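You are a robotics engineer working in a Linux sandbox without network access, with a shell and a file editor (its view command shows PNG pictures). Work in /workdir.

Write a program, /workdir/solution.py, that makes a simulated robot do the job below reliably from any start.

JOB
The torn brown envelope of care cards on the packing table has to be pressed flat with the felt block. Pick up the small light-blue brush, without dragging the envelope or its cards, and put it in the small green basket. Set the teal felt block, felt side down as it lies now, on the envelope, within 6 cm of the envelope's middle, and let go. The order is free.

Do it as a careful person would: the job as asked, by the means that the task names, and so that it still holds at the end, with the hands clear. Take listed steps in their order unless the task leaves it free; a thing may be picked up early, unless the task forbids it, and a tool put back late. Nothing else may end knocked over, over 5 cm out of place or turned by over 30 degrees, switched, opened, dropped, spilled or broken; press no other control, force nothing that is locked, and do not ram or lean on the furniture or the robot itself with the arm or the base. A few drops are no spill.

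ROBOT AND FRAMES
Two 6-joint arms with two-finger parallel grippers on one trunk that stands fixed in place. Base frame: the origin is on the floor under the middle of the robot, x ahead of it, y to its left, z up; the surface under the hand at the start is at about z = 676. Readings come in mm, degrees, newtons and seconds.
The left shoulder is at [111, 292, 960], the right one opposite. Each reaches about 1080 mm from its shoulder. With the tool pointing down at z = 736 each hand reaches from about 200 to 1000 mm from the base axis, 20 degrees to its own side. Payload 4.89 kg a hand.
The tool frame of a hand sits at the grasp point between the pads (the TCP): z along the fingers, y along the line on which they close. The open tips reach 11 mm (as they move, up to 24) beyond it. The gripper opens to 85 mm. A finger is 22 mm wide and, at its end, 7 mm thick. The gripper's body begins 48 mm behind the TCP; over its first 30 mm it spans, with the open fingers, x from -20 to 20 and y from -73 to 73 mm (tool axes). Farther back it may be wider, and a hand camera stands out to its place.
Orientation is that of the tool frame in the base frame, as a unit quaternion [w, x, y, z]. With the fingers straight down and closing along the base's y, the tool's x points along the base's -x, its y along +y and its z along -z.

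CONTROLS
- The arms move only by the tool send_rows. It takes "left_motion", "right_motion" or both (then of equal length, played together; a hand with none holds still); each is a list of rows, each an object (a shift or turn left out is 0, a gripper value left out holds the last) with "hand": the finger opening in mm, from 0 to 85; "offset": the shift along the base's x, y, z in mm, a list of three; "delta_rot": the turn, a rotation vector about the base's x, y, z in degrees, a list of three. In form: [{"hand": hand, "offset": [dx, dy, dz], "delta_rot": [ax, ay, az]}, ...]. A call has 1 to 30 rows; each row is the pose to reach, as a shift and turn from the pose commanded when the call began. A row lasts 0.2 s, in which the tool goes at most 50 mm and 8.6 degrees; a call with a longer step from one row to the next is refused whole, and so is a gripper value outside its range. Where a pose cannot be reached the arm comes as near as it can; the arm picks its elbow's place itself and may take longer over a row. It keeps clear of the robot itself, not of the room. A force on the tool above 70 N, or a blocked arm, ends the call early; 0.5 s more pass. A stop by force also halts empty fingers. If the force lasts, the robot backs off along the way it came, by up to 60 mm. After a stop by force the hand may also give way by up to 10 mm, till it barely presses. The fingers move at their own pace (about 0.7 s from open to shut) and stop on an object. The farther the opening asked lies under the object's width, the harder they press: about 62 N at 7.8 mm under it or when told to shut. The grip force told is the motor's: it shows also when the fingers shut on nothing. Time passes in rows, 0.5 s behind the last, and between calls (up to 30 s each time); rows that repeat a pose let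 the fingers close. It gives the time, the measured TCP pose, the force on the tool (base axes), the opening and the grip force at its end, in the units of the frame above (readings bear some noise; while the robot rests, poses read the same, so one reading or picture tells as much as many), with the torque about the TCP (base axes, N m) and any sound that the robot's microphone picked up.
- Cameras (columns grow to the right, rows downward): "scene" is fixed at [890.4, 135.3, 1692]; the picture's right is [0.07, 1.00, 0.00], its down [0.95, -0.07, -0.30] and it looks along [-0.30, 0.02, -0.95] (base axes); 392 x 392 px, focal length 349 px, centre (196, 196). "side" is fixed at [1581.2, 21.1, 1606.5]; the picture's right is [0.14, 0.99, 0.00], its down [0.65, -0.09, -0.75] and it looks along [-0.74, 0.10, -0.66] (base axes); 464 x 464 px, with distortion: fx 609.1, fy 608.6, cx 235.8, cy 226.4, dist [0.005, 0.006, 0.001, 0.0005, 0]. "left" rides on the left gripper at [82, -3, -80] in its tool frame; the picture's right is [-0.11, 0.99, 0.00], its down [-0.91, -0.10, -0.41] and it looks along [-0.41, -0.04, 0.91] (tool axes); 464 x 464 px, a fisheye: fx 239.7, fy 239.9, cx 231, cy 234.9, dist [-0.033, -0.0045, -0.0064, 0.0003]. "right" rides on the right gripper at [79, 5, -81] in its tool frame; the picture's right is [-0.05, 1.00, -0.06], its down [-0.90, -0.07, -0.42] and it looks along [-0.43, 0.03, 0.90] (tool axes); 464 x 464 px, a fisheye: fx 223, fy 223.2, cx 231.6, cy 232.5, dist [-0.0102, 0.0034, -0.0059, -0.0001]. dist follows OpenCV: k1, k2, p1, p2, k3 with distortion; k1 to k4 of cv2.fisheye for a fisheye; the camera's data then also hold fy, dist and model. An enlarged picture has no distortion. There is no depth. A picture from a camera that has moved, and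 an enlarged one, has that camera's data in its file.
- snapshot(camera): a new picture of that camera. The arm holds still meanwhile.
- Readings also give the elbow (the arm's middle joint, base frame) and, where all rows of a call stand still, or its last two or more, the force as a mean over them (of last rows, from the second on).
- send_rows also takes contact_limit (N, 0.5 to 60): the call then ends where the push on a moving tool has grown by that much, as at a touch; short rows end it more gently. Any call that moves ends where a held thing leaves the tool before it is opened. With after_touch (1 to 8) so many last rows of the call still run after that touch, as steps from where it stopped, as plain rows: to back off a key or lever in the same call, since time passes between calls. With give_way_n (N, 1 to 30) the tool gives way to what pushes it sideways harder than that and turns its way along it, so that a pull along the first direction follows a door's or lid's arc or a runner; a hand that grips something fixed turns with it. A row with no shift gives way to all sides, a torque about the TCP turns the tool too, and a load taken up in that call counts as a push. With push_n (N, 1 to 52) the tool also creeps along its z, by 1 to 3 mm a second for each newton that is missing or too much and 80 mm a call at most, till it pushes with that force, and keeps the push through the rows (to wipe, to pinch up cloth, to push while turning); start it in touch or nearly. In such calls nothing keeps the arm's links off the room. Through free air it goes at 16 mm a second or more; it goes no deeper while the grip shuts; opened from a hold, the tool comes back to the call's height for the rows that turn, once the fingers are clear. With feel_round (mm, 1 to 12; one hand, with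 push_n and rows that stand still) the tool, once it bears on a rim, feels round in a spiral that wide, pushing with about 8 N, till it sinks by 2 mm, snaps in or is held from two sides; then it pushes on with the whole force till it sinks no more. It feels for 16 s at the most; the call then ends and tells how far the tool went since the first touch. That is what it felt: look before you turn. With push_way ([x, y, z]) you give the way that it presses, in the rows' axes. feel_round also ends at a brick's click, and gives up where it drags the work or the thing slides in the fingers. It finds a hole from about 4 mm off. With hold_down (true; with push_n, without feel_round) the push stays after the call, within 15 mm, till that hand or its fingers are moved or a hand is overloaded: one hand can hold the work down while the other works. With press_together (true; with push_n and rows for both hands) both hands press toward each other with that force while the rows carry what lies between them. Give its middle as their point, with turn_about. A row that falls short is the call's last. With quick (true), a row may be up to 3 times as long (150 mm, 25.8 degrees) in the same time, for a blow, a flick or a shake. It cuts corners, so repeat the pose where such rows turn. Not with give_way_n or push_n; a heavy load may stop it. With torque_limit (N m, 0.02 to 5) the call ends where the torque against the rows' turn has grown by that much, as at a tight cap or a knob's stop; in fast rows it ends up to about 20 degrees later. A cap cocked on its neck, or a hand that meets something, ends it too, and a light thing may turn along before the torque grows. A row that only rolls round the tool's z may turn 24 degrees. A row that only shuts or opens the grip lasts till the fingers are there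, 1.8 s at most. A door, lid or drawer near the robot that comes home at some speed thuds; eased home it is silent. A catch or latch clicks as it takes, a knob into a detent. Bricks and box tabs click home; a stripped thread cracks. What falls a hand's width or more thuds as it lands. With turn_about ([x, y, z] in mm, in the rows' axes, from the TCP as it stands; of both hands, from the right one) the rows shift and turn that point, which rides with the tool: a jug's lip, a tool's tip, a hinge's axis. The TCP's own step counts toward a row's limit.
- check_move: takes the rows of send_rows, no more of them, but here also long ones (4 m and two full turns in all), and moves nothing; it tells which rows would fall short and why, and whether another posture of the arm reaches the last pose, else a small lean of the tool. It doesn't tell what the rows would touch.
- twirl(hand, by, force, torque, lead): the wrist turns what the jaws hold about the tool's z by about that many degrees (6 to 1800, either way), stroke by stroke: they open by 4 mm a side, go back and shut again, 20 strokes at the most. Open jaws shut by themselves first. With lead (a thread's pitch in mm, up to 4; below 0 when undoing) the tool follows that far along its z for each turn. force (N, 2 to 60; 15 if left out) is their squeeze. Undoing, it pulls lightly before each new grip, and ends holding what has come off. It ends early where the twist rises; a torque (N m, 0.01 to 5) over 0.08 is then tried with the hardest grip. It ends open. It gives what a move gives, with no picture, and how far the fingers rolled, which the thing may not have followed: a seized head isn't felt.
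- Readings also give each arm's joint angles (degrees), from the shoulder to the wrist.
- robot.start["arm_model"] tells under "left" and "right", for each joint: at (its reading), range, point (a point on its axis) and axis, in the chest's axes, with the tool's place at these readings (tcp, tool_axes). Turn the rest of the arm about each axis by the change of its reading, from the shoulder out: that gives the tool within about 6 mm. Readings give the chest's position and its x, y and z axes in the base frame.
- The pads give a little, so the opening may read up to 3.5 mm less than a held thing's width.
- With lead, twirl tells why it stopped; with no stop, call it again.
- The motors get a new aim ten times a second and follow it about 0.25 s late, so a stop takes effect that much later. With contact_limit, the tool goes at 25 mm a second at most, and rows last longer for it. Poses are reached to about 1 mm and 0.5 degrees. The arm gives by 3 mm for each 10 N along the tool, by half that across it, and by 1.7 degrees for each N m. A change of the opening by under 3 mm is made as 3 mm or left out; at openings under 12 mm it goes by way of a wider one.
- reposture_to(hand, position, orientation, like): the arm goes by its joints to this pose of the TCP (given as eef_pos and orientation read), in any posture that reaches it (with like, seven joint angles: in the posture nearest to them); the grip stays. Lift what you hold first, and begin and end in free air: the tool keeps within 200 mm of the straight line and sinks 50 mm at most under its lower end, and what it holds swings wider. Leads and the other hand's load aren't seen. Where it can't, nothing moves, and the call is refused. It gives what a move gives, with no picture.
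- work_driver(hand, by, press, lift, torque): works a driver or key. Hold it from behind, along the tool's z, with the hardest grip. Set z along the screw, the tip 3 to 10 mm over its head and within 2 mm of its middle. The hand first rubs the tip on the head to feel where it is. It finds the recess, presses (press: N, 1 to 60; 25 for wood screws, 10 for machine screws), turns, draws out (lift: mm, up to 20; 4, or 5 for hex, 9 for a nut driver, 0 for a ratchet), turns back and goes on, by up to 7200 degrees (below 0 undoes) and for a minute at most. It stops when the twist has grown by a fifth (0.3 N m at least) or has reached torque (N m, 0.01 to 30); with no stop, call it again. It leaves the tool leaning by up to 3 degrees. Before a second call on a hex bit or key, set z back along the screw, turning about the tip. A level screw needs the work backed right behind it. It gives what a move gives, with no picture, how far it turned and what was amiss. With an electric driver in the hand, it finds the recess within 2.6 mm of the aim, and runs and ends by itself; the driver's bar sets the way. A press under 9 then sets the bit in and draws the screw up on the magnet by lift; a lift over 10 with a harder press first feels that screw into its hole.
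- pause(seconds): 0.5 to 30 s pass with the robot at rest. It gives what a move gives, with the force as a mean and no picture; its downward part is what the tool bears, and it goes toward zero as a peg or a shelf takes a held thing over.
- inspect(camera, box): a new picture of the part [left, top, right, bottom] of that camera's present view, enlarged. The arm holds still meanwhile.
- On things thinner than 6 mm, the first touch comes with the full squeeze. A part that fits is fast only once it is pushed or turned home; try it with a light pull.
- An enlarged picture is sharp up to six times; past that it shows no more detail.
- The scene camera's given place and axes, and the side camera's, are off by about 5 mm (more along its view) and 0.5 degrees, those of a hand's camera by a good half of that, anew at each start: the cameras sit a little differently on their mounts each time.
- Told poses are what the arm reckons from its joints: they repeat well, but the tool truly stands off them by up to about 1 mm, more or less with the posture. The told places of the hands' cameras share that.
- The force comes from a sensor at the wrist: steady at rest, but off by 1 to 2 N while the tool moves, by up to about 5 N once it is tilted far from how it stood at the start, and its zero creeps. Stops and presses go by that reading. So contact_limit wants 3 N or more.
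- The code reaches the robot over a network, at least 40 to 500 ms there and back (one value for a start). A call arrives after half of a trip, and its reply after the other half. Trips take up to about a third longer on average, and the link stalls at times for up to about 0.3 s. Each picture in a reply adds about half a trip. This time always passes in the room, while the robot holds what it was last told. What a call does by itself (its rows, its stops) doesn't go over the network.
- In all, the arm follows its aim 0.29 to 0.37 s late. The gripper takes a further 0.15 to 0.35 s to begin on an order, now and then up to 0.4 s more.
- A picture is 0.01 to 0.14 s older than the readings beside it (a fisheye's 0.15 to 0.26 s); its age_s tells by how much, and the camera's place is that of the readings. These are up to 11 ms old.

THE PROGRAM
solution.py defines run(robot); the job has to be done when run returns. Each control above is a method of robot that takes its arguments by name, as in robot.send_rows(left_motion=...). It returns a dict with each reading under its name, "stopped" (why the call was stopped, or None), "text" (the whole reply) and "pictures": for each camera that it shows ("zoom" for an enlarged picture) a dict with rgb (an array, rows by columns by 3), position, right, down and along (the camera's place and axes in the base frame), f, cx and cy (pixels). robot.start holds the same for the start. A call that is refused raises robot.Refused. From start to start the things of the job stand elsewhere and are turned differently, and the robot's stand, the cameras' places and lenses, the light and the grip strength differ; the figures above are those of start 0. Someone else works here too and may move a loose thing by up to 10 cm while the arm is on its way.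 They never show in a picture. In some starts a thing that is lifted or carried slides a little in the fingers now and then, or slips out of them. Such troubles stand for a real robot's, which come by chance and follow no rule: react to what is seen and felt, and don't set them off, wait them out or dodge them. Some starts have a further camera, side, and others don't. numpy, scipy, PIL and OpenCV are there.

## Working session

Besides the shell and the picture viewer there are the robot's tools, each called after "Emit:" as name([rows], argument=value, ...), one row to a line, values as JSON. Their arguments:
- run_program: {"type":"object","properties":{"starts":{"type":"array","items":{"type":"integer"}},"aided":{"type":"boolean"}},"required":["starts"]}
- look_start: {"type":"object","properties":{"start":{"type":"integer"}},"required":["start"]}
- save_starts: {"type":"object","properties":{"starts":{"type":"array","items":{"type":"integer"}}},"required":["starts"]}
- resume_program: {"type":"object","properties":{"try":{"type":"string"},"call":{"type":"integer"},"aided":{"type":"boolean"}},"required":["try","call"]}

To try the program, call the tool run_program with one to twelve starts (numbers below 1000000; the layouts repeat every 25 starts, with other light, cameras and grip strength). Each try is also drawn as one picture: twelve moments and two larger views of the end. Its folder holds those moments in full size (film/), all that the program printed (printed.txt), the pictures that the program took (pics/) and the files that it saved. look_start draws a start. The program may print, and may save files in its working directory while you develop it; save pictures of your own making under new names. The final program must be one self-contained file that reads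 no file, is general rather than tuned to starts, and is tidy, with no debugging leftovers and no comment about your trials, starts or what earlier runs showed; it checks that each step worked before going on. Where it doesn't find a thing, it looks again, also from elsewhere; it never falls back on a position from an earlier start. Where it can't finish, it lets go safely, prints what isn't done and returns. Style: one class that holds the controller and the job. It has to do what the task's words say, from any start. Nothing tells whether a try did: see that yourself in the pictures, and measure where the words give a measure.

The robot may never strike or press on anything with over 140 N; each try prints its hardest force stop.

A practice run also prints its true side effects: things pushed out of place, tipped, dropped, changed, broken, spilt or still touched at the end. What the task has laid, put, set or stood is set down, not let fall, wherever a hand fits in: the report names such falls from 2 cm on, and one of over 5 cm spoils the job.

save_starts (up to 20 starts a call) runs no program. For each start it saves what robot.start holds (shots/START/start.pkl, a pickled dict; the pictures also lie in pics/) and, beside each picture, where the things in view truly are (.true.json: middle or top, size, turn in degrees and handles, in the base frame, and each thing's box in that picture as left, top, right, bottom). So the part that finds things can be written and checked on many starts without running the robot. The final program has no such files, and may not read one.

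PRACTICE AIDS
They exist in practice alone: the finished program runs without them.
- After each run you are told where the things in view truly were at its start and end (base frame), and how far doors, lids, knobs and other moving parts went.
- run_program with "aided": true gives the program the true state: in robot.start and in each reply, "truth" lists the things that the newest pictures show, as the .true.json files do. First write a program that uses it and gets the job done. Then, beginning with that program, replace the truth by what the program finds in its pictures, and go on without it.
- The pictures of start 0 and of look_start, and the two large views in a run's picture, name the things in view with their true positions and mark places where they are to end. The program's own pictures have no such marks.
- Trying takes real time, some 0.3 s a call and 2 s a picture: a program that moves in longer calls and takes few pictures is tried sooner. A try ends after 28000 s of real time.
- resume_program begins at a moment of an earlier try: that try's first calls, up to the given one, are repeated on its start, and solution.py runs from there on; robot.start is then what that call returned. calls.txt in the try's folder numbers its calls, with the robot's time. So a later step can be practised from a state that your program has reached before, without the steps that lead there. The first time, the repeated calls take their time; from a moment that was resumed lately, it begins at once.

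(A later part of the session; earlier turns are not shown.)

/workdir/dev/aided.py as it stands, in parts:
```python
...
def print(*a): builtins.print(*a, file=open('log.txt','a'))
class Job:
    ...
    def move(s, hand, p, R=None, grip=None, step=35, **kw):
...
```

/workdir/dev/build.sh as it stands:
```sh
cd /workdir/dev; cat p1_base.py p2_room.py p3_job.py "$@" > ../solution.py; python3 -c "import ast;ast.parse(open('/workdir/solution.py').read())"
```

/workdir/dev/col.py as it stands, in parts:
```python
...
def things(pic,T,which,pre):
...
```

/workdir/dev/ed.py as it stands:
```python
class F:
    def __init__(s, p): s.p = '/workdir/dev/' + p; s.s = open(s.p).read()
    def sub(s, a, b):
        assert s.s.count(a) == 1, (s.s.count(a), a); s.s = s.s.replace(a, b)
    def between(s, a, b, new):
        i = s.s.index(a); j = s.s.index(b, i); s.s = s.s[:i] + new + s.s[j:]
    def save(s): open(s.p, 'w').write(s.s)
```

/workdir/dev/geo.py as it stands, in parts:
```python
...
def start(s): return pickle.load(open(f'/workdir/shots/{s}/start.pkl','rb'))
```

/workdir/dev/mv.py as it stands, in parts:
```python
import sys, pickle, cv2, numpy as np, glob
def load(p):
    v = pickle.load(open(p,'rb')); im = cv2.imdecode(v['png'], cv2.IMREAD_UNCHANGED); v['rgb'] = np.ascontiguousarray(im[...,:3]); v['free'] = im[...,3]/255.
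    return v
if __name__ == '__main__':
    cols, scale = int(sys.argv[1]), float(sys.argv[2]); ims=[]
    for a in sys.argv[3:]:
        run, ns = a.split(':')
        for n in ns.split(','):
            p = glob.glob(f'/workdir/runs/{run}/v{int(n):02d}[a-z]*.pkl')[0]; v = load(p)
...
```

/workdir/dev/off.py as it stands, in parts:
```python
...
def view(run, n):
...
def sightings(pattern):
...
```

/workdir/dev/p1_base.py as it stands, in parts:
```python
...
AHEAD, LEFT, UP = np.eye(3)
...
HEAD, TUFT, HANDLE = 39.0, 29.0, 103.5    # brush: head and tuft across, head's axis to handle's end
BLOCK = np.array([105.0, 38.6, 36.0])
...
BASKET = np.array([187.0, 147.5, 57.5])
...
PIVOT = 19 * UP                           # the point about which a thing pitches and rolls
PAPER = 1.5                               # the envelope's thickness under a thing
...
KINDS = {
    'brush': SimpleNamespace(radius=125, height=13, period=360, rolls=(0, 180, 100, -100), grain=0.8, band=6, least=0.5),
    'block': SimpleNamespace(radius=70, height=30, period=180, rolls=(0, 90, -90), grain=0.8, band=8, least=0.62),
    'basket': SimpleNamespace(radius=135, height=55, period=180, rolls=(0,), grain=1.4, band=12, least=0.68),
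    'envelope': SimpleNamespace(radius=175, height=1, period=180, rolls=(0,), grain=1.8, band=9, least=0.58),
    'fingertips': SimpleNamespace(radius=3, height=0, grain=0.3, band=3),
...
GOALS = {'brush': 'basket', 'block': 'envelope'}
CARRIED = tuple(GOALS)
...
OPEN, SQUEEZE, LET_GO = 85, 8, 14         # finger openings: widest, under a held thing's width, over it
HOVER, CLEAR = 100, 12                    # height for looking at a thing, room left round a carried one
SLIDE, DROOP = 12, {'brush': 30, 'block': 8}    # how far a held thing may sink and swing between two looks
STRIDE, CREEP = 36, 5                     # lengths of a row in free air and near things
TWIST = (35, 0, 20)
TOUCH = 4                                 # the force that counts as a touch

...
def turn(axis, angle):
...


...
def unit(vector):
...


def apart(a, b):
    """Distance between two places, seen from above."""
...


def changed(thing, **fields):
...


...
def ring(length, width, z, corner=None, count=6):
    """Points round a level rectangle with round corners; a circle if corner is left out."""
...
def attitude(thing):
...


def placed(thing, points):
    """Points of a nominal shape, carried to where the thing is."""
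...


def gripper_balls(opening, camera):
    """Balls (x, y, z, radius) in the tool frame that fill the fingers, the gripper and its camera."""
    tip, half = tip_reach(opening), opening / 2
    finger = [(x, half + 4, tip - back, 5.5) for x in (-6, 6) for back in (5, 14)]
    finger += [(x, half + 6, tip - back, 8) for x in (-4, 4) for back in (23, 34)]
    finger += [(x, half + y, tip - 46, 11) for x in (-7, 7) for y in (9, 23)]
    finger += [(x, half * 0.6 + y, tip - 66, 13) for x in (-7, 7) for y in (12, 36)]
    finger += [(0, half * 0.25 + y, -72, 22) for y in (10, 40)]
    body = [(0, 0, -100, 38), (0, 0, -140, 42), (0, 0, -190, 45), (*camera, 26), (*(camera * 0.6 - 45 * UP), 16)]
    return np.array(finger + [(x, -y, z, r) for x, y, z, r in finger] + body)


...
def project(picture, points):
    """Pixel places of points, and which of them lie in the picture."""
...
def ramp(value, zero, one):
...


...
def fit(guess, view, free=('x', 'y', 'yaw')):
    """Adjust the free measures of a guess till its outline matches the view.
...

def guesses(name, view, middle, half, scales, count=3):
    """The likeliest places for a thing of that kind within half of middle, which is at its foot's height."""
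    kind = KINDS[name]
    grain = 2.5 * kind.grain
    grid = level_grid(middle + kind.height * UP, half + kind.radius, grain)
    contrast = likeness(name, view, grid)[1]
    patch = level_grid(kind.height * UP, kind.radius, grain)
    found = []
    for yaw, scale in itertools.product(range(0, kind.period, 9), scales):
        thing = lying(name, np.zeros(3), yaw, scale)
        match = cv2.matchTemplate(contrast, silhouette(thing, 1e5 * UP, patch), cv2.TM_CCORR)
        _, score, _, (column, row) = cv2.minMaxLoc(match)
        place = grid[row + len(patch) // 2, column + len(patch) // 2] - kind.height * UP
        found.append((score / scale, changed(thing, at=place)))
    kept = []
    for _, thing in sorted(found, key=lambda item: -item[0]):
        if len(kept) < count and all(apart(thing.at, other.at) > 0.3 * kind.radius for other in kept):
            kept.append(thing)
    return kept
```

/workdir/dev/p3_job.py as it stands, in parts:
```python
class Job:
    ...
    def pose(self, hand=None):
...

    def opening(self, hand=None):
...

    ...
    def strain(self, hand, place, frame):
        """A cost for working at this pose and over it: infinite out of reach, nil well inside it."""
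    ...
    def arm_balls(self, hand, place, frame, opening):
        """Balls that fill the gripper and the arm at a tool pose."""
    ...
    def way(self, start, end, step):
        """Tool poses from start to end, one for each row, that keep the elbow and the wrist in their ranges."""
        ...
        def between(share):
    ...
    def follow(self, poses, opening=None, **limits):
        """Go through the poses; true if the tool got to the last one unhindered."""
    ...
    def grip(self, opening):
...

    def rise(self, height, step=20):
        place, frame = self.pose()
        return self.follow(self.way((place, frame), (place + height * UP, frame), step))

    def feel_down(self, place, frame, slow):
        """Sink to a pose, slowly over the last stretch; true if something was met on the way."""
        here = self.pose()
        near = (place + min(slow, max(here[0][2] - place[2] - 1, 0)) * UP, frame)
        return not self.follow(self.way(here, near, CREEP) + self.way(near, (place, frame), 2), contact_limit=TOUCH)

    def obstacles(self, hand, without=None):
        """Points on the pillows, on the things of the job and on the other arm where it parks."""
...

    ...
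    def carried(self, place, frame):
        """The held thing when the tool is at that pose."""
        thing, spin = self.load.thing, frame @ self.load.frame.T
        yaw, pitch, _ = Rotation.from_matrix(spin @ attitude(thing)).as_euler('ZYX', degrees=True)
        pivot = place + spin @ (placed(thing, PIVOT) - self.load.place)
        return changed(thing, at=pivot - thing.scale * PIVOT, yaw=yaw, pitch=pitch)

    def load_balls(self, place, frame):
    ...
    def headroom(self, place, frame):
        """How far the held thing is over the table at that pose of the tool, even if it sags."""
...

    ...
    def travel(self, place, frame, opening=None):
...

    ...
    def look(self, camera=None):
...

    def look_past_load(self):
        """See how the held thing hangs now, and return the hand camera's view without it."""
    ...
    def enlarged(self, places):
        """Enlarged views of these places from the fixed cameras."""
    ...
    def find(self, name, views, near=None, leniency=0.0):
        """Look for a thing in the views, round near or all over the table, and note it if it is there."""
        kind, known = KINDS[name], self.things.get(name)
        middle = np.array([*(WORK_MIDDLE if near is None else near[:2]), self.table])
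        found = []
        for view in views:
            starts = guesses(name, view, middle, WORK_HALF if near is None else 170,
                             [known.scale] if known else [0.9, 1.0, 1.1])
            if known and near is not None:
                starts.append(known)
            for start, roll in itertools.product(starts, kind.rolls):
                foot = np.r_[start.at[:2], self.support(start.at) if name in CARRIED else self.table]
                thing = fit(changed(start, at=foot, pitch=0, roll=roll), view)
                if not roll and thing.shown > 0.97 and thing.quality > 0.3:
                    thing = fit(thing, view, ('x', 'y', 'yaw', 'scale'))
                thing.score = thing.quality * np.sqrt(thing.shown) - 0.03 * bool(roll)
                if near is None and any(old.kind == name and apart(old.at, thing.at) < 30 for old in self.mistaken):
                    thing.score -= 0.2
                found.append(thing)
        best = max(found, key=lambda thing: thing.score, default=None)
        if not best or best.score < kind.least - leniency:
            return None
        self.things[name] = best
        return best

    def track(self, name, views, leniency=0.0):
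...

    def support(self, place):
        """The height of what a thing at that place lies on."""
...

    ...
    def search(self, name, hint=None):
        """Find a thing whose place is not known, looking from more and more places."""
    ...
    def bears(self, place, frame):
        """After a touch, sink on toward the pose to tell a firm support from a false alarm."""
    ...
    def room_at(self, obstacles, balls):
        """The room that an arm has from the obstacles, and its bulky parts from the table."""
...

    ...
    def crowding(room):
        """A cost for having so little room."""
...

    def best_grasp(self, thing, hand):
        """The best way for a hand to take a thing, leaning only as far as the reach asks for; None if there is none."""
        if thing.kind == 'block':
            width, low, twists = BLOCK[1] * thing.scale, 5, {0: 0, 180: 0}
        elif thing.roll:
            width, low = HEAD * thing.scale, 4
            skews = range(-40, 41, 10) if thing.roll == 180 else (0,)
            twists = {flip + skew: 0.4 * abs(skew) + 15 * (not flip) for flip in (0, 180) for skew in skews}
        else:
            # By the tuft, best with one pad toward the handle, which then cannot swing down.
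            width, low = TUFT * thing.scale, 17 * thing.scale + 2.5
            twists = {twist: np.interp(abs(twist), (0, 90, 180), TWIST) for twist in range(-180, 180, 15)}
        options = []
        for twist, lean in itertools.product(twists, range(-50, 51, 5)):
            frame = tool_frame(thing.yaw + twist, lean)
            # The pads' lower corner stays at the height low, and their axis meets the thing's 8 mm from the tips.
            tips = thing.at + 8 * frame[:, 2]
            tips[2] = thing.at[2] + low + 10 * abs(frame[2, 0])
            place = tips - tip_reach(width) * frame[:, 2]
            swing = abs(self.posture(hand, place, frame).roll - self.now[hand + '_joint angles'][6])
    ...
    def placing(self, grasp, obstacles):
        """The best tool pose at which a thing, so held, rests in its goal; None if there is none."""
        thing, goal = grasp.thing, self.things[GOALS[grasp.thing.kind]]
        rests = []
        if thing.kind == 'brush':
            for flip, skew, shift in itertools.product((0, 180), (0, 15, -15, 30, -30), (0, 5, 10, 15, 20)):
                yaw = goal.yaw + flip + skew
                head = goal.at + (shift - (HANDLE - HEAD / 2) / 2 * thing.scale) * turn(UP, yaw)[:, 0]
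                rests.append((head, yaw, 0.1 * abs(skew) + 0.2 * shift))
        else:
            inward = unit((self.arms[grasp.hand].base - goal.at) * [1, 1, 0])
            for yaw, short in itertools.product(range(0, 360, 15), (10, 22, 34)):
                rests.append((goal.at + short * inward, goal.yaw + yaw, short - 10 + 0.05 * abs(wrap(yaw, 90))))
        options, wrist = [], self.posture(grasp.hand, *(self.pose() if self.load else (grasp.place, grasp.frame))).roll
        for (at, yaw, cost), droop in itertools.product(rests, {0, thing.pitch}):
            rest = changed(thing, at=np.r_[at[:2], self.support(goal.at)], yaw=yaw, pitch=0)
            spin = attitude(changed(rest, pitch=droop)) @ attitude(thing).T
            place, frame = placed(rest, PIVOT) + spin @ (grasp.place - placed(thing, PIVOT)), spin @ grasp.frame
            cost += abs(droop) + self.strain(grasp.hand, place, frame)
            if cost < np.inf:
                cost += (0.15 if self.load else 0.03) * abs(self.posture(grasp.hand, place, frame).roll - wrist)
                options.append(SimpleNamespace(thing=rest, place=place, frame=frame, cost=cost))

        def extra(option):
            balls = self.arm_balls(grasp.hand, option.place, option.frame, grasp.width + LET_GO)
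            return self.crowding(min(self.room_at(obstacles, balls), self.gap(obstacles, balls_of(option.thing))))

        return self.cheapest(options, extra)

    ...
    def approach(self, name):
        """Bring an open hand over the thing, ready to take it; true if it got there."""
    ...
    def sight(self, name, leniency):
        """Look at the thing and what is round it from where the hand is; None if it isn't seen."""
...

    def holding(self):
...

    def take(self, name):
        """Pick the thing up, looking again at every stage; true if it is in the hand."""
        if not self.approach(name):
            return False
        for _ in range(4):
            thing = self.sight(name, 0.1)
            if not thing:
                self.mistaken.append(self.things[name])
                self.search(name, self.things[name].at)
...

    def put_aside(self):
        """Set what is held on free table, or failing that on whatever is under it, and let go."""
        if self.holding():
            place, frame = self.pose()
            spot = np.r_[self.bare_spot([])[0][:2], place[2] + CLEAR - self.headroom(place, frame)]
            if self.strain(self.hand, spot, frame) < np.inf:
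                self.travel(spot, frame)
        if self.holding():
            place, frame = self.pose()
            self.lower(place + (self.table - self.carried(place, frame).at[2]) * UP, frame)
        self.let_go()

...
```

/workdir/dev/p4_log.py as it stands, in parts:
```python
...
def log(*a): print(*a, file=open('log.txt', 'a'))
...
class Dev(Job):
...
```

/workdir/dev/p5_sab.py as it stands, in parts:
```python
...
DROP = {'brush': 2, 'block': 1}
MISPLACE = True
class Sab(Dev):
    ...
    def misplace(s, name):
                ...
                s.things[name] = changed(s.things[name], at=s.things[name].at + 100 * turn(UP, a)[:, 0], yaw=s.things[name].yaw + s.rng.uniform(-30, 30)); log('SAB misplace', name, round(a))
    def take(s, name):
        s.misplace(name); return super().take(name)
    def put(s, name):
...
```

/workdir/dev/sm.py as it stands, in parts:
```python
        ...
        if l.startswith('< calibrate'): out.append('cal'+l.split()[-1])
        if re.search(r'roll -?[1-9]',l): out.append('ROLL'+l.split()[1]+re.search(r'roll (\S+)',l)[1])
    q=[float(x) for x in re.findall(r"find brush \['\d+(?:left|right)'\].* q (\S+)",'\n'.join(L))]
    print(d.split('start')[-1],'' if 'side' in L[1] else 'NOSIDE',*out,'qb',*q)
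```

View /workdir/dev/pics/mv.png

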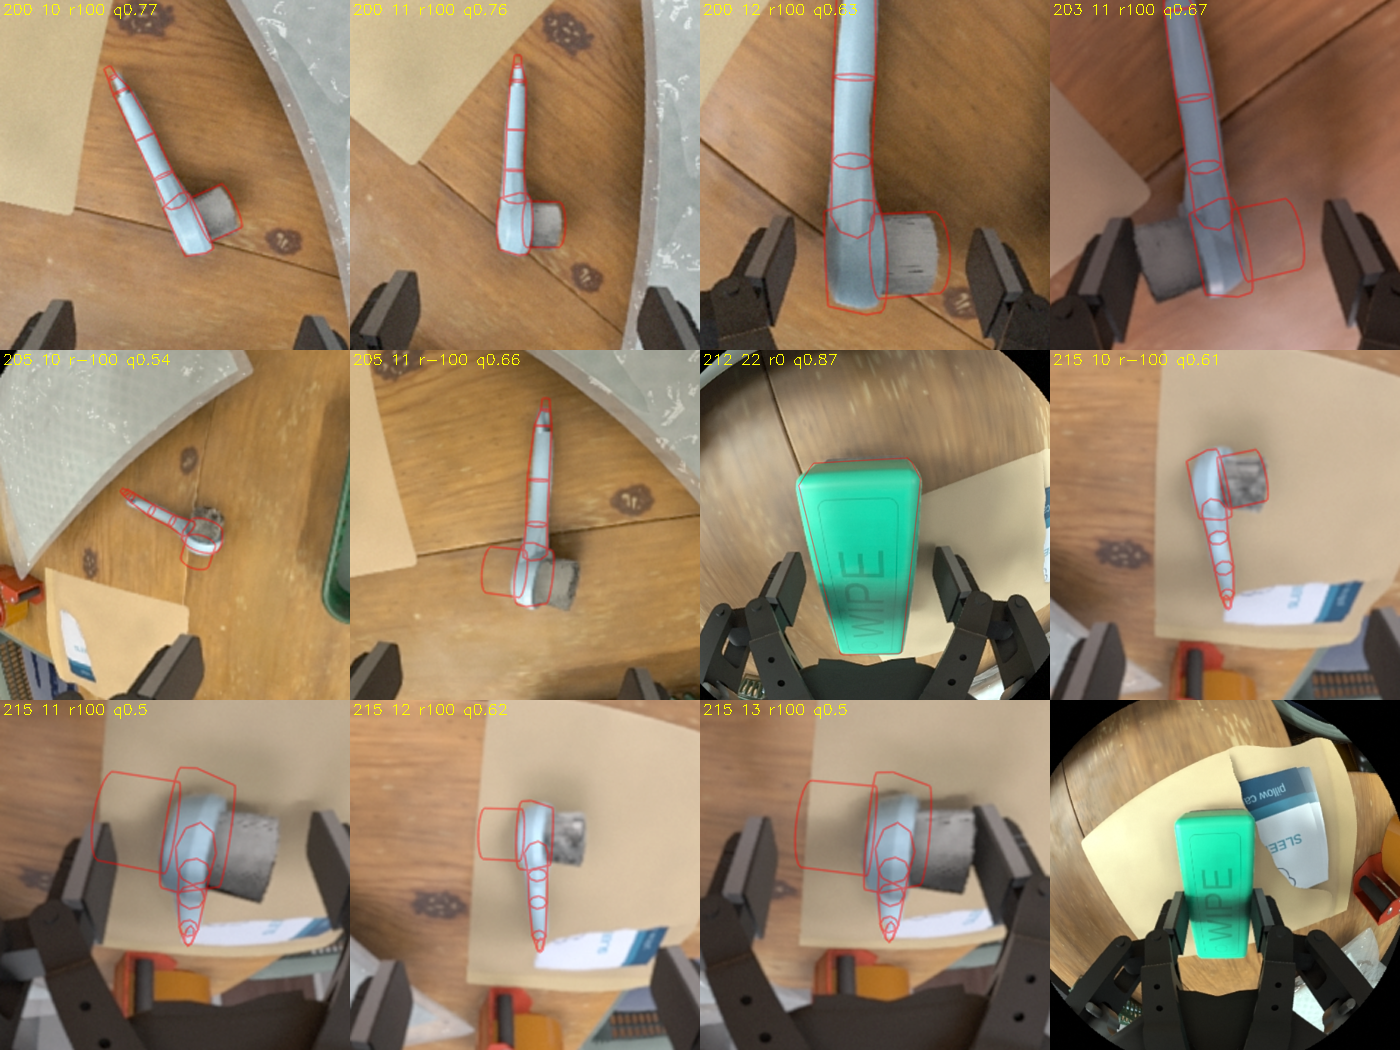

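```bash
cd /workdir; for s in 208 217; do grep -B3 "left the tool" runs/010_start$s/log.txt | cut -c1-135; done; cd dev; cat > a.py <<'E'
from off import *
def cue(t,v):
    def col(p): return np.median(cv2.remap(v['layers'],S.project(v,S.placed(t,p))[0][None],None,cv2.INTER_LINEAR)[0],0)
    a=col(np.r_[S.ring(12,12,28),S.ring(12,12,33)]);b=col(np.linspace((25,-4,9),(70,-4,9),10))
    return np.hypot(*(a-b)[:2])
up=[]
for run,ids,t in sightings('0[01][890]'):
    if t.kind!='brush' or len(ids)>1: continue
    v=view(run,ids[0][0])
    if not t.roll: up.append(cue(t,v)); continue
    out=[]
    for roll in (100,-100):
        st=S.changed(t,roll=roll,at=t.at+(S.placed(t,8*S.UP)-S.placed(S.changed(t,roll=roll),8*S.UP))*[1,1,0])
        F=[S.fit(S.changed(st,pitch=p),v) for p in (0,5,10,15)]
        out.append(f"r{roll} "+' '.join('%.2f'%f.quality for f in F)+' cue %.2f |'%cue(F[2],v))
    print(run[9:],ids[0][0],ids[0][1][:2],*out)
print(np.percentile(up,[0,10,50,90,97,100]).round(2))
E
python3 a.py
```

```text
  held 17right pitch 0 -> 0 dyaw 0
  find basket ['17right'] near basket [506.5, -143.8, 698.5] yaw 86 roll 0 sc 1.00 q 0.96 sh 0.67
    106.2 right 4 [492.9, -115.5, 867.1] w 28.5 20.4
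    110.8 right 30 [492.8, -116.6, 766.2] w 20.0 0.0 stopped in row 21 (right hand): the held thing left the tool; the commanded pose i
--
    157.5 right 15 [469.5, 210.4, 726.2] w 69.1 0.1
  find block ['23right'] near block [469.6, 209.6, 698.5] yaw 32 roll 0 sc 1.02 q 0.90 sh 0.97
    160.6 right 3 [470.2, 209.8, 726.3] w 38.1 15.8
    162.9 right 7 [470.0, 209.6, 759.0] w 30.7 0.0 stopped in row 7 (right hand): the held thing left the tool; the commanded pose is n
  held 17right pitch 0 -> 0 dyaw 0
  find basket ['17right'] near basket [529.5, -303.9, 775.1] yaw 84 roll 0 sc 1.08 q 0.93 sh 0.71
    126.9 right 4 [506.2, -334.9, 951.2] w 30.4 38.0
    132.2 right 30 [507.0, -335.4, 844.8] w 21.5 0.1 stopped in row 23 (right hand): the held thing left the tool; the commanded pose i
--
    184.6 right 15 [676.6, -0.1, 803.3] w 72.5 0.1
  find block ['24right'] near block [677.2, -0.1, 775.1] yaw 83 roll 0 sc 1.05 q 0.93 sh 0.98
    188.3 right 3 [676.5, -0.1, 803.5] w 42.0 45.0
    190.7 right 7 [676.2, 0.1, 836.7] w 33.9 0.2 stopped in row 7 (right hand): the held thing left the tool; the commanded pose is now
111 11 le r100 0.50 0.50 0.50 0.51 cue 0.48 | r-100 0.71 0.70 0.70 0.68 cue 0.21 |
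111 12 le r100 0.49 0.47 0.45 0.14 cue 0.54 | r-100 0.69 0.69 0.68 0.67 cue 0.23 |
111 18 sc r100 0.75 0.74 0.73 0.73 cue 0.42 | r-100 0.67 0.67 0.67 0.67 cue 0.26 |
200 09 le r100 0.71 0.76 0.77 0.76 cue 0.19 | r-100 0.58 0.63 0.65 0.67 cue 0.82 |
200 10 le r100 0.77 0.79 0.81 0.82 cue 0.25 | r-100 0.69 0.71 0.72 0.73 cue 0.68 |
200 11 le r100 0.77 0.79 0.81 0.81 cue 0.25 | r-100 0.75 0.77 0.79 0.80 cue 0.73 |
200 12 le r100 0.66 0.69 0.72 0.75 cue 0.27 | r-100 0.57 0.61 0.64 0.68 cue 0.65 |
203 09 le r100 0.68 0.71 0.74 0.75 cue 0.81 | r-100 0.54 0.57 0.59 0.60 cue 0.27 |
203 10 le r100 0.71 0.72 0.73 0.74 cue 0.67 | r-100 0.64 0.65 0.67 0.68 cue 0.25 |
203 11 le r100 0.67 0.68 0.68 0.70 cue 0.54 | r-100 0.58 0.60 0.61 0.63 cue 0.25 |
205 10 ri r100 0.61 0.65 0.69 0.69 cue 0.32 | r-100 0.54 0.56 0.58 0.59 cue 0.37 |
205 11 ri r100 0.68 0.69 0.71 0.72 cue 0.27 | r-100 0.66 0.68 0.69 0.70 cue 0.67 |
205 12 ri r100 0.70 0.73 0.75 0.75 cue 0.26 | r-100 0.67 0.71 0.73 0.74 cue 0.55 |
205 13 ri r100 0.74 0.76 0.77 0.79 cue 0.27 | r-100 0.69 0.71 0.72 0.73 cue 0.67 |
205 14 ri r100 0.74 0.77 0.80 0.80 cue 0.26 | r-100 0.62 0.64 0.65 0.64 cue 0.52 |
205 15 ri r100 0.68 0.69 0.71 0.72 cue 0.29 | r-100 0.66 0.67 0.68 0.69 cue 0.68 |
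205 16 ri r100 0.62 0.67 0.70 0.70 cue 0.30 | r-100 0.60 0.65 0.68 0.69 cue 0.83 |
205 17 ri r100 0.53 0.66 0.73 0.68 cue 0.29 | r-100 0.49 0.59 0.72 0.71 cue 0.74 |
205 21 sc r100 0.68 0.67 0.67 0.67 cue 0.29 | r-100 0.61 0.61 0.61 0.61 cue 0.39 |
205 34 sc r100 0.63 0.68 0.67 0.67 cue 0.29 | r-100 0.60 0.61 0.61 0.61 cue 0.40 |
215 09 ri r100 0.64 0.66 0.65 0.62 cue 0.46 | r-100 0.63 0.65 0.65 0.63 cue 0.21 |
215 10 ri r100 0.57 0.62 0.60 0.60 cue 0.46 | r-100 0.61 0.67 0.69 0.66 cue 0.23 |
215 11 ri r100 0.50 0.53 0.49 0.45 cue 0.47 | r-100 0.46 0.48 0.47 0.41 cue 0.22 |
215 12 ri r100 0.63 0.67 0.65 0.62 cue 0.46 | r-100 0.59 0.64 0.64 0.62 cue 0.24 |
215 13 ri r100 0.50 0.54 0.50 0.47 cue 0.48 | r-100 0.42 0.49 0.48 0.41 cue 0.21 |
215 14 ri r100 0.63 0.67 0.66 0.63 cue 0.46 | r-100 0.59 0.64 0.65 0.63 cue 0.24 |
215 15 ri r100 0.48 0.53 0.48 0.44 cue 0.47 | r-100 0.44 0.48 0.44 0.36 cue 0.22 |
215 16 ri r100 0.62 0.68 0.66 0.63 cue 0.46 | r-100 0.57 0.63 0.64 0.62 cue 0.23 |
215 17 ri r100 0.51 0.63 0.62 0.61 cue 0.47 | r-100 0.37 0.47 0.52 0.48 cue 0.23 |
215 18 ri r100 0.61 0.63 0.60 0.57 cue 0.47 | r-100 0.50 0.53 0.52 0.51 cue 0.23 |
215 19 ri r100 0.65 0.69 0.68 0.64 cue 0.46 | r-100 0.57 0.62 0.62 0.60 cue 0.24 |
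215 20 ri r100 0.49 0.56 0.49 0.45 cue 0.52 | r-100 0.46 0.50 0.47 0.36 cue 0.23 |
215 21 ri r100 0.63 0.68 0.66 0.63 cue 0.52 | r-100 0.60 0.64 0.65 0.63 cue 0.23 |
215 22 ri r100 0.48 0.55 0.49 0.45 cue 0.58 | r-100 0.46 0.49 0.47 0.35 cue 0.22 |
215 23 ri r100 0.63 0.68 0.66 0.63 cue 0.60 | r-100 0.60 0.64 0.66 0.63 cue 0.23 |
215 24 ri r100 0.46 0.56 0.53 0.50 cue 0.59 | r-100 0.36 0.49 0.52 0.43 cue 0.23 |
215 27 ri r100 0.56 0.59 0.60 0.54 cue 0.35 | r-100 0.61 0.65 0.67 0.63 cue 0.18 |
215 38 sc r100 0.80 0.80 0.80 0.80 cue 0.39 | r-100 0.78 0.78 0.78 0.78 cue 0.21 |
223 16 le r100 0.65 0.66 0.67 0.67 cue 0.11 | r-100 0.66 0.68 0.69 0.70 cue 0.69 |
223 17 le r100 0.70 0.71 0.72 0.72 cue 0.12 | r-100 0.67 0.68 0.70 0.70 cue 0.68 |
223 18 le r100 0.65 0.67 0.70 0.70 cue 0.15 | r-100 0.62 0.65 0.67 0.69 cue 0.77 |
223 20 le r100 0.70 0.70 0.69 0.68 cue 0.22 | r-100 0.67 0.67 0.67 0.66 cue 0.35 |
223 21 le r100 0.64 0.66 0.66 0.68 cue 0.26 | r-100 0.39 0.40 0.41 0.43 cue 0.09 |
223 30 sc r100 0.72 0.72 0.73 0.73 cue 0.28 | r-100 0.58 0.58 0.59 0.58 cue 0.08 |
[0.13 0.19 0.24 0.29 0.3  0.35]
```

```bash
cd /workdir/dev; python3 - <<'E'
from ed import F
f=F('p1_base.py')
f.sub("{'brush': 30, 'block': 8}    #","{'brush': 30, 'block': 18}   #")
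f.sub("TWIST = (35, 0, 20)\n","")
f.sub("TOUCH = 4                                 # the force that counts as a touch","TOUCH, SETTLE = 4, 25                     # forces: one that counts as a touch, one that seats a tipped block")
f.sub("def gripper_balls(", '''def rolled(thing, roll, height):
    """The thing lying on another face at that height, with its coloured part where it was."""
    other = changed(thing, roll=roll, pitch=8 if roll and thing.kind == 'brush' else 0)
    middle = KINDS[thing.kind].height * UP
    return changed(other, at=np.r_[(thing.at + placed(thing, middle) - placed(other, middle))[:2], height])


def gripper_balls(''')
f.sub("def guesses(", '''def score(thing, view):
    """How far to trust a fitted thing; one on its side has to show its grey tuft or felt where they belong."""
    def colour(first, last):
        pixels = project(view, placed(thing, np.linspace(first, last, 15)))[0]
        return np.median(cv2.remap(view['layers'], pixels[None], None, cv2.INTER_LINEAR)[0], axis=0)

    doubt = 0
    if thing.roll and thing.kind == 'brush':
        tuft, handle = colour((-8, 0, 30), (8, 0, 30)), colour((25, -4, 9), (70, -4, 9))
        doubt = 0.05 + 0.25 * ramp(apart(tuft, handle), 0.3, 0.45)
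    elif thing.roll:
        felt, back = colour((-40, 0, 6), (40, 0, 6)), colour((-40, 0, 27), (40, 0, 27))
        doubt = 0.05 + 0.25 * max(ramp(felt[0] - felt[1], 0.2, 0.4), ramp(felt[2] - back[2], -0.1, 0.1))
    return float(thing.quality * np.sqrt(thing.shown) - doubt)


def guesses(''')
f.sub("_, score, _, (column, row) = cv2.minMaxLoc(match)","_, peak, _, (column, row) = cv2.minMaxLoc(match)")
f.sub("found.append((score / scale,","found.append((peak / scale,")
f.save()

f=F('p3_job.py')
f.sub('''                foot = np.r_[start.at[:2], self.support(start.at) if name in CARRIED else self.table]
                thing = fit(changed(start, at=foot, pitch=0, roll=roll), view)
''','''                thing = fit(rolled(start, roll, self.support(start.at) if name in CARRIED else self.table), view)
''')
f.sub("thing.quality * np.sqrt(thing.shown) - 0.03 * bool(roll)","score(thing, view)")
f.sub("(0, 90, 180), TWIST)","(0, 90, 180), (35, 0, 20))")
f.sub("yaw, pitch, _ = Rotation","yaw, pitch, roll = Rotation")
f.sub("yaw=yaw, pitch=pitch)\n","yaw=yaw, pitch=pitch, roll=roll)\n")
f.sub("def feel_down(self, place, frame, slow):","def feel_down(self, place, frame, slow, force=TOUCH):")
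f.sub("contact_limit=TOUCH","contact_limit=force")
f.sub("            width, low, twists = BLOCK[1] * thing.scale, 5, {0: 0, 180: 0}\n","            width, low, twists = BLOCK[1] * thing.scale, 26 * thing.scale if thing.roll else 6, {0: 0, 180: 0}\n")
f.sub("width, low = HEAD * thing.scale, 4","width, low = (HEAD - 1) * thing.scale, 7")
f.sub('''        rests = []
        if thing.kind == 'brush':
            for flip''','''        rests, height, roll = [], self.support(goal.at), thing.roll
        if thing.kind == 'brush':
            for flip''')
f.sub('''        options, wrist = []''','''            if roll:
                # A block that lay on its side is stood on an edge, past its balance, and tips onto its felt.
                height, roll = height + 7, np.copysign(35, roll)
        options, wrist = []''')
f.sub("rest = changed(thing, at=np.r_[at[:2], self.support(goal.at)], yaw=yaw, pitch=0)","rest = changed(thing, at=np.r_[at[:2], height], yaw=yaw, pitch=0, roll=roll)")
f.between("    def take(self","    def put_aside(self",'''    def is_near(self, place, frame):
        """Whether the tool stands about over that pose."""
        return apart(self.pose()[0], place) < 28 and np.trace(self.pose()[1].T @ frame) > 2.9

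    def line_up(self, name):
        """Move over the thing till the hand camera shows it under the fingers; the grasp, or None."""
        for _ in range(4):
            thing = self.sight(name, 0.1)
            if not thing:
                self.mistaken.append(self.things[name])
                self.search(name, self.things[name].at)
                return None
            grasp = self.best_grasp(thing, self.hand)
            if not grasp or self.is_near(grasp.place, grasp.frame):
                return grasp
            if not self.travel(grasp.place + HOVER * UP, grasp.frame):
                return None
        return None

    def take(self, name):
        """Pick the thing up, looking again at every stage; true if it is in the hand."""
        grasp = self.approach(name) and self.line_up(name)
        if not grasp or not self.move(grasp.place + 60 * UP, grasp.frame, 15, grasp.opening):
            return False
        met = self.feel_down(grasp.place, grasp.frame, 4)
        thing, (place, frame) = self.track(name, [self.look()], 0.2), self.pose()
        if not thing or apart(thing.at, grasp.thing.at) > 12 or place[2] > grasp.place[2] + 8:
            self.rise(HOVER)
            return False
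        if met or apart(thing.at, grasp.thing.at) > 3:
            self.move(place + np.r_[(thing.at - grasp.thing.at)[:2], 6 * met], frame, CREEP)
        grasp.thing, grasp.squeezed = thing, grasp.width - SQUEEZE
        self.grip(grasp.squeezed)
        grasp.place, grasp.frame = self.pose()
        self.load = grasp
        if self.holding():
            grasp.width = self.opening()
            self.rise(CLEAR - self.headroom(*self.pose()), 10)
        if not self.holding():
            self.let_go()
        return self.load is not None

    def let_go(self):
        """Open the fingers a little, draw the hand back and up, and open it wide."""
        thing, self.load = self.carried(*self.pose()), None
        self.things[thing.kind] = rolled(thing, 0, self.support(thing.at))
        self.grip(self.opening() + LET_GO)
        place, frame = self.pose()
        back = (place - 20 * frame[:, 2], frame)
        up = (back[0] + max(20, self.table + 160 - back[0][2]) * UP, frame)
        self.follow(self.way((place, frame), back, CREEP) + self.way(back, up, 20))
        self.grip(OPEN)

    def lower(self, place, frame):
        """Sink with the held thing toward the pose till it is borne; true if it then lies low and is still held."""
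        def held_over(height):
            return self.holding() and self.pose()[0][2] > place[2] + height

        if self.feel_down(place - 10 * UP, frame, 28) and held_over(5):
            self.bears(place - 10 * UP, frame)
        if self.load.thing.kind == 'block' and not self.load.thing.roll and held_over(12):
            self.feel_down(place, frame, 60, SETTLE)
        return self.holding() and not held_over(30)

    def put(self, name):
        """Carry the held thing to its goal and lower it; true if it rests there, still held."""
        goal = GOALS[name]
        height = CLEAR + (BASKET[2] * self.things[goal].scale if goal == 'basket' else PAPER)

        def planned():
            plan = self.holding() and self.placing(self.load, self.obstacles(self.hand, without=name))
            if plan:
                plan.over = (plan.place + (height - self.headroom(plan.place, plan.frame)) * UP, plan.frame)
            return plan

        for _ in range(5):
            plan = planned()
            if not plan:
                return False
            if not self.travel(*plan.over):
                continue
            if not (self.track(goal, [self.look_past_load()], 0.2)
                    or self.track(goal, self.enlarged([self.things[goal].at]), 0.1)):
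                return False
            plan = planned()
            if plan and self.is_near(*plan.over) and self.move(*plan.over, 15) and self.lower(plan.place, plan.frame):
                return True
            if self.holding() and self.headroom(*self.pose()) < height - 3:
                self.rise(height - self.headroom(*self.pose()))
        return False

''')
f.between("    def rise(self","    def feel_down(",'''    def move(self, place, frame, step, opening=None):
        return self.follow(self.way(self.pose(), (place, frame), step), opening)

    def rise(self, height, step=20):
        place, frame = self.pose()
        return self.move(place + height * UP, frame, step)

''')
f.save()

f=F('p5_sab.py')
f.sub("    def take(s, name):\n        s.misplace(name); return",'''    tipped = False
    def tip(s):
        s.tipped = True; s.shallow = True; s.drops['block'] = 0
        if Dev.take(s, 'block'):
            place, frame = s.pose(); t = s.carried(place, frame); p = placed(t, PIVOT); best = None
            for a in (60, -60):
                for yaw in range(-90, 91, 15):
                    spin = turn(UP, yaw) @ turn(attitude(t)[:, 0], a); pose = (p + spin @ (place - p), spin @ frame); low = (pose[0] + (s.table + 7 - t.at[2]) * UP, pose[1])
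                    c = s.strain(s.hand, *low) + s.crowding(s.room_at(s.obstacles(s.hand, 'block'), s.arm_balls(s.hand, *low, 50))) - 50 * pose[1][:, 2] @ unit(p - s.arms[s.hand].base)
                    if best is None or c < best[0]: best = (c, pose, low)
            log('SAB tip', round(best[0])); s.move(*best[1], 20); s.feel_down(best[2][0] - 10 * UP, best[2][1], 20); s.let_go(); s.search('block', s.things['block'].at)
        s.shallow = False
    shallow = False
    def best_grasp(s, thing, hand):
        g = super().best_grasp(thing, hand)
        if g and s.shallow: g.place = g.place + 18 * UP
        return g
    def take(s, name):
        if TIP and name == 'block' and not s.tipped: s.tip()
        s.misplace(name); return''')
f.sub("MISPLACE = True","MISPLACE = False\nTIP = True")
f.save()
E
sh build.sh p4_log.py p5_sab.py
```

```text
(no output)
```

Emit:
run_program(starts=[215,203,205,227,231,238])

```text
start 215: the program ran to its end; ended at 207 s after 87 calls; force stops 0; side effects: none; picture: runs/011_start215/film.png
truly, at the start (base frame, mm): small blue brush middle [1031.0, -50.0, 776.0], turned 17.0 degrees; small green basket top [631.0, -221.0, 763.0], turned 88.0 degrees; teal felt block middle [536.0, 120.0, 777.0], turned 174.0 degrees; torn brown envelope middle [980.0, 7.0, 759.0]; small green basket middle [631.0, -221.0, 788.0], turned 88.0 degrees; bare quilted pillow middle [810.0, 440.0, 810.0]
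truly, at the end (base frame, mm): small blue brush middle [633.0, -213.0, 774.0], turned 85.0 degrees; small green basket top [634.0, -221.0, 763.0], turned 89.0 degrees; teal felt block middle [984.0, 6.0, 781.0], turned 177.0 degrees; torn brown envelope middle [980.0, 7.0, 759.0]; small green basket middle [634.0, -221.0, 788.0], turned 89.0 degrees
truly, parts that move: tape roller turns from 0 (shut) to 360 (open) degrees: 0 at the start, 0 to 0 on the way, 0 at the end; tape drum turns from 0 (shut) to 360 (open) degrees: 0 at the start, 0 to 0 on the way, 0 at the end
Done: the brush in the basket.
Done: the felt block on the envelope.

start 203: the program ran to its end; ended at 234 s after 91 calls; force stops 0; side effects: none; picture: runs/011_start203/film.png
truly, at the start (base frame, mm): small blue brush middle [1049.0, 39.0, 695.0], turned 17.0 degrees; small green basket top [694.0, -112.0, 684.0], turned 87.0 degrees; teal felt block middle [594.0, 102.0, 696.0], turned 93.0 degrees; torn brown envelope middle [1003.0, 90.0, 681.0]; bare quilted pillow middle [854.0, 474.0, 725.0]; small green basket middle [694.0, -112.0, 706.0], turned 87.0 degrees
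truly, at the end (base frame, mm): small blue brush middle [696.0, -118.0, 694.0], turned -93.0 degrees; small green basket top [694.0, -113.0, 684.0], turned 87.0 degrees; teal felt block middle [1000.0, 94.0, 699.0], turned 109.0 degrees; torn brown envelope middle [1003.0, 90.0, 681.0]; lint roller middle [473.0, -562.0, 704.0], turned 70.0 degrees
truly, parts that move: tape roller turns from 0 (shut) to 360 (open) degrees: -0 at the start, -0 to -0 on the way, -0 at the end; tape drum turns from 0 (shut) to 360 (open) degrees: -0 at the start, -0 to -0 on the way, -0 at the end
Done: the brush in the basket.
Done: the felt block on the envelope.

start 205: the program ran to its end; ended at 201 s after 89 calls; force stops 0; side effects: none; picture: runs/011_start205/film.png
truly, at the start (base frame, mm): small blue brush middle [968.0, -70.0, 719.0], turned 19.0 degrees; small green basket top [602.0, -237.0, 705.0], turned 89.0 degrees; teal felt block middle [755.0, 73.0, 719.0], turned -44.0 degrees; torn brown envelope middle [919.0, -18.0, 702.0]; small green basket middle [602.0, -237.0, 729.0], turned 89.0 degrees; bare quilted pillow middle [754.0, 378.0, 748.0]
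truly, at the end (base frame, mm): small blue brush middle [605.0, -231.0, 723.0], turned 73.0 degrees; small green basket top [602.0, -237.0, 705.0], turned 89.0 degrees; teal felt block middle [927.0, -37.0, 722.0], turned -177.0 degrees; torn brown envelope middle [919.0, -18.0, 702.0]; small green basket middle [602.0, -237.0, 729.0], turned 89.0 degrees
truly, parts that move: tape roller turns from 0 (shut) to 360 (open) degrees: 0 at the start, 0 to 0 on the way, 0 at the end; tape drum turns from 0 (shut) to 360 (open) degrees: 0 at the start, 0 to 0 on the way, 0 at the end
Done: the brush in the basket.
Done: the felt block on the envelope.

start 227: the program ran to its end; ended at 202 s after 90 calls; force stops 0; side effects: none; picture: runs/011_start227/film.png
truly, at the start (base frame, mm): small blue brush middle [954.0, 106.0, 714.0], turned 23.0 degrees; small green basket top [603.0, -85.0, 701.0], turned 93.0 degrees; teal felt block middle [450.0, 72.0, 713.0], turned 0.0 degrees; torn brown envelope middle [902.0, 154.0, 698.0]; small green basket middle [603.0, -85.0, 724.0], turned 93.0 degrees; bare quilted pillow middle [710.0, 533.0, 744.0]
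truly, at the end (base frame, mm): small blue brush middle [610.0, -91.0, 718.0], turned -56.0 degrees; small green basket top [603.0, -85.0, 701.0], turned 93.0 degrees; teal felt block middle [908.0, 169.0, 716.0], turned 2.0 degrees; torn brown envelope middle [901.0, 154.0, 697.0]; lint roller middle [467.0, -481.0, 722.0], turned 72.0 degrees
truly, parts that move: tape roller turns from 0 (shut) to 360 (open) degrees: -0 at the start, -0 to -0 on the way, 0 at the end; tape drum turns from 0 (shut) to 360 (open) degrees: -0 at the start, -0 to -0 on the way, 0 at the end
Done: the brush in the basket.
Done: the felt block on the envelope.

start 231: the program ran to its end; ended at 261 s after 117 calls; force stops 0; side effects: brush was dropped, not set down; small blue brush was let fall 11 cm into its place; picture: runs/011_start231/film.png
truly, at the start (base frame, mm): small blue brush middle [921.0, 74.0, 772.0], turned 23.0 degrees; small green basket top [544.0, -131.0, 758.0], turned 93.0 degrees; teal felt block middle [584.0, 200.0, 772.0], turned 111.0 degrees; torn brown envelope middle [864.0, 125.0, 755.0]; small green basket middle [544.0, -131.0, 782.0], turned 93.0 degrees; bare quilted pillow middle [659.0, 533.0, 804.0]
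truly, at the end (base frame, mm): small blue brush middle [622.0, -97.0, 766.0], turned -99.0 degrees; small green basket top [541.0, -132.0, 758.0], turned 94.0 degrees; teal felt block middle [879.0, 136.0, 776.0], turned 168.0 degrees; torn brown envelope middle [864.0, 125.0, 754.0]; small green basket middle [541.0, -132.0, 782.0], turned 94.0 degrees; bare quilted pillow middle [659.0, 533.0, 804.0]
truly, parts that move: tape roller turns from 0 (shut) to 360 (open) degrees: 0 at the start, 0 to 0 on the way, 0 at the end; tape drum turns from 0 (shut) to 360 (open) degrees: 0 at the start, 0 to 0 on the way, 0 at the end
Not done: the brush in the basket.
Done: the felt block on the envelope.

start 238: the program ran to its end; ended at 234 s after 106 calls; force stops 0; side effects: block is still touched; block lies mostly off the cloth; picture: runs/011_start238/film.png
truly, at the start (base frame, mm): small blue brush middle [926.0, -96.0, 779.0], turned 13.0 degrees; small green basket top [518.0, -237.0, 765.0], turned 83.0 degrees; teal felt block middle [386.0, 204.0, 779.0], turned -172.0 degrees; torn brown envelope middle [879.0, -35.0, 762.0]; small green basket middle [518.0, -237.0, 790.0], turned 83.0 degrees; bare quilted pillow middle [743.0, 405.0, 812.0]
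truly, at the end (base frame, mm): small blue brush middle [518.0, -241.0, 778.0], turned -97.0 degrees; small green basket top [518.0, -237.0, 765.0], turned 83.0 degrees; teal felt block middle [125.0, 196.0, 816.0], turned 64.0 degrees; torn brown envelope middle [879.0, -36.0, 762.0]; small green basket middle [518.0, -237.0, 790.0], turned 83.0 degrees; bare quilted pillow middle [743.0, 405.0, 812.0]
truly, parts that move: tape roller turns from 0 (shut) to 360 (open) degrees: 0 at the start, 0 to 0 on the way, 0 at the end; tape drum turns from 0 (shut) to 360 (open) degrees: 0 at the start, 0 to 0 on the way, 0 at the end
Trouble with the brush: the brush is out of reach
Trouble with the block: the block is nowhere to be seen
Trouble with the block: the block is out of reach
Trouble with the block: the block is out of reach
Done: the brush in the basket.
Not done: the felt block on the envelope.
```

```bash
cd /workdir; sed -i "s/,'qb',\*q)/,'qb',min(q))/; s/out.append('ROLL'+l.split()\[1\]+/out.append(l.split()[1][:2]+/" dev/sm.py; python3 dev/sm.py 011
```

```text
203 NOSIDE cal0.58 [l c62 r40 L35 T135] *dropat [l c56 r40 L35 T135] *dropat SEARCHbrush br-100 br-100 br-100 [l c55 r40 L20 T0] low1.2 br-100 br-100 [l c33 r40 L30 T0] *tip49 SEARCHblock bl-90 bl-90 bl90 [l c4 r40 L0 T0] low-1.9 br-100 qb 0.58
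205 NOSIDE cal0.64 [r c29 r30 L10 T-165] *dropat [r c30 r35 L10 T-150] *dropat [r c25 r35 L10 T-135] low-0.4 [r c20 r22 L15 T-180] *tip18 SEARCHblock bl-90 bl-90 bl-90 [r c2 r40 L0 T0] low1.7 qb 0.7
215 NOSIDE cal0.65 [r c52 r28 L30 T-150] *dropat [r c13 r9 L0 T-120] *dropat br-100 br-100 br-100 [r c18 r40 L0 T0] low1.1 br-100 [r c43 r40 L40 T0] *tip88 SEARCHblock [r c47 r40 L40 T180] low2.2 br-100 qb 0.63
227  cal0.79 [l c19 r40 L10 T90] *dropat [l c13 r40 L5 T90] *dropat [l c6 r40 L0 T90] low1.6 [l c0 r40 L0 T0] *tip26 REACH REACH SEARCHblock bl-90 bl-90 bl-90 [l c3 r40 L0 T-180] low-1.1 qb 0.59
231 NOSIDE cal0.81 [l c14 r40 L5 T90] *dropat SEARCHbrush LOOK_OVER br-100 br-100 br-100 [l c6 r40 L0 T-180] *dropat SEARCHbrush br100 br100 TAKEFAIL TAKEFAIL TAKEFAIL TAKEFAIL TAKEFAIL TAKEFAIL [l c0 r21 L0 T-180] *tip28 SEARCHblock LOOK_OVER bl-90 bl-90 bl-90 [l c2 r34 L0 T-180] low-0.5 qb 0.4
238  cal0.75 [r c11 r40 L0 T-90] *dropat SEARCHbrush br-100 br-100 br-100 [r c6 r40 L0 T-180] *dropat br-100 br-100 br-100 [r c5 r40 L0 T-180] low-0.8 SEARCHbrush br-100 [r c11 r40 L10 T-180] *tip14 REACH REACH REACH SEARCHblock LOOK_OVER REACH LOOK_OVER LOOK_OVER LOOK_OVER LOOK_OVER LOOK_OVER LOOK_OVER br-100 qb 0.67
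```

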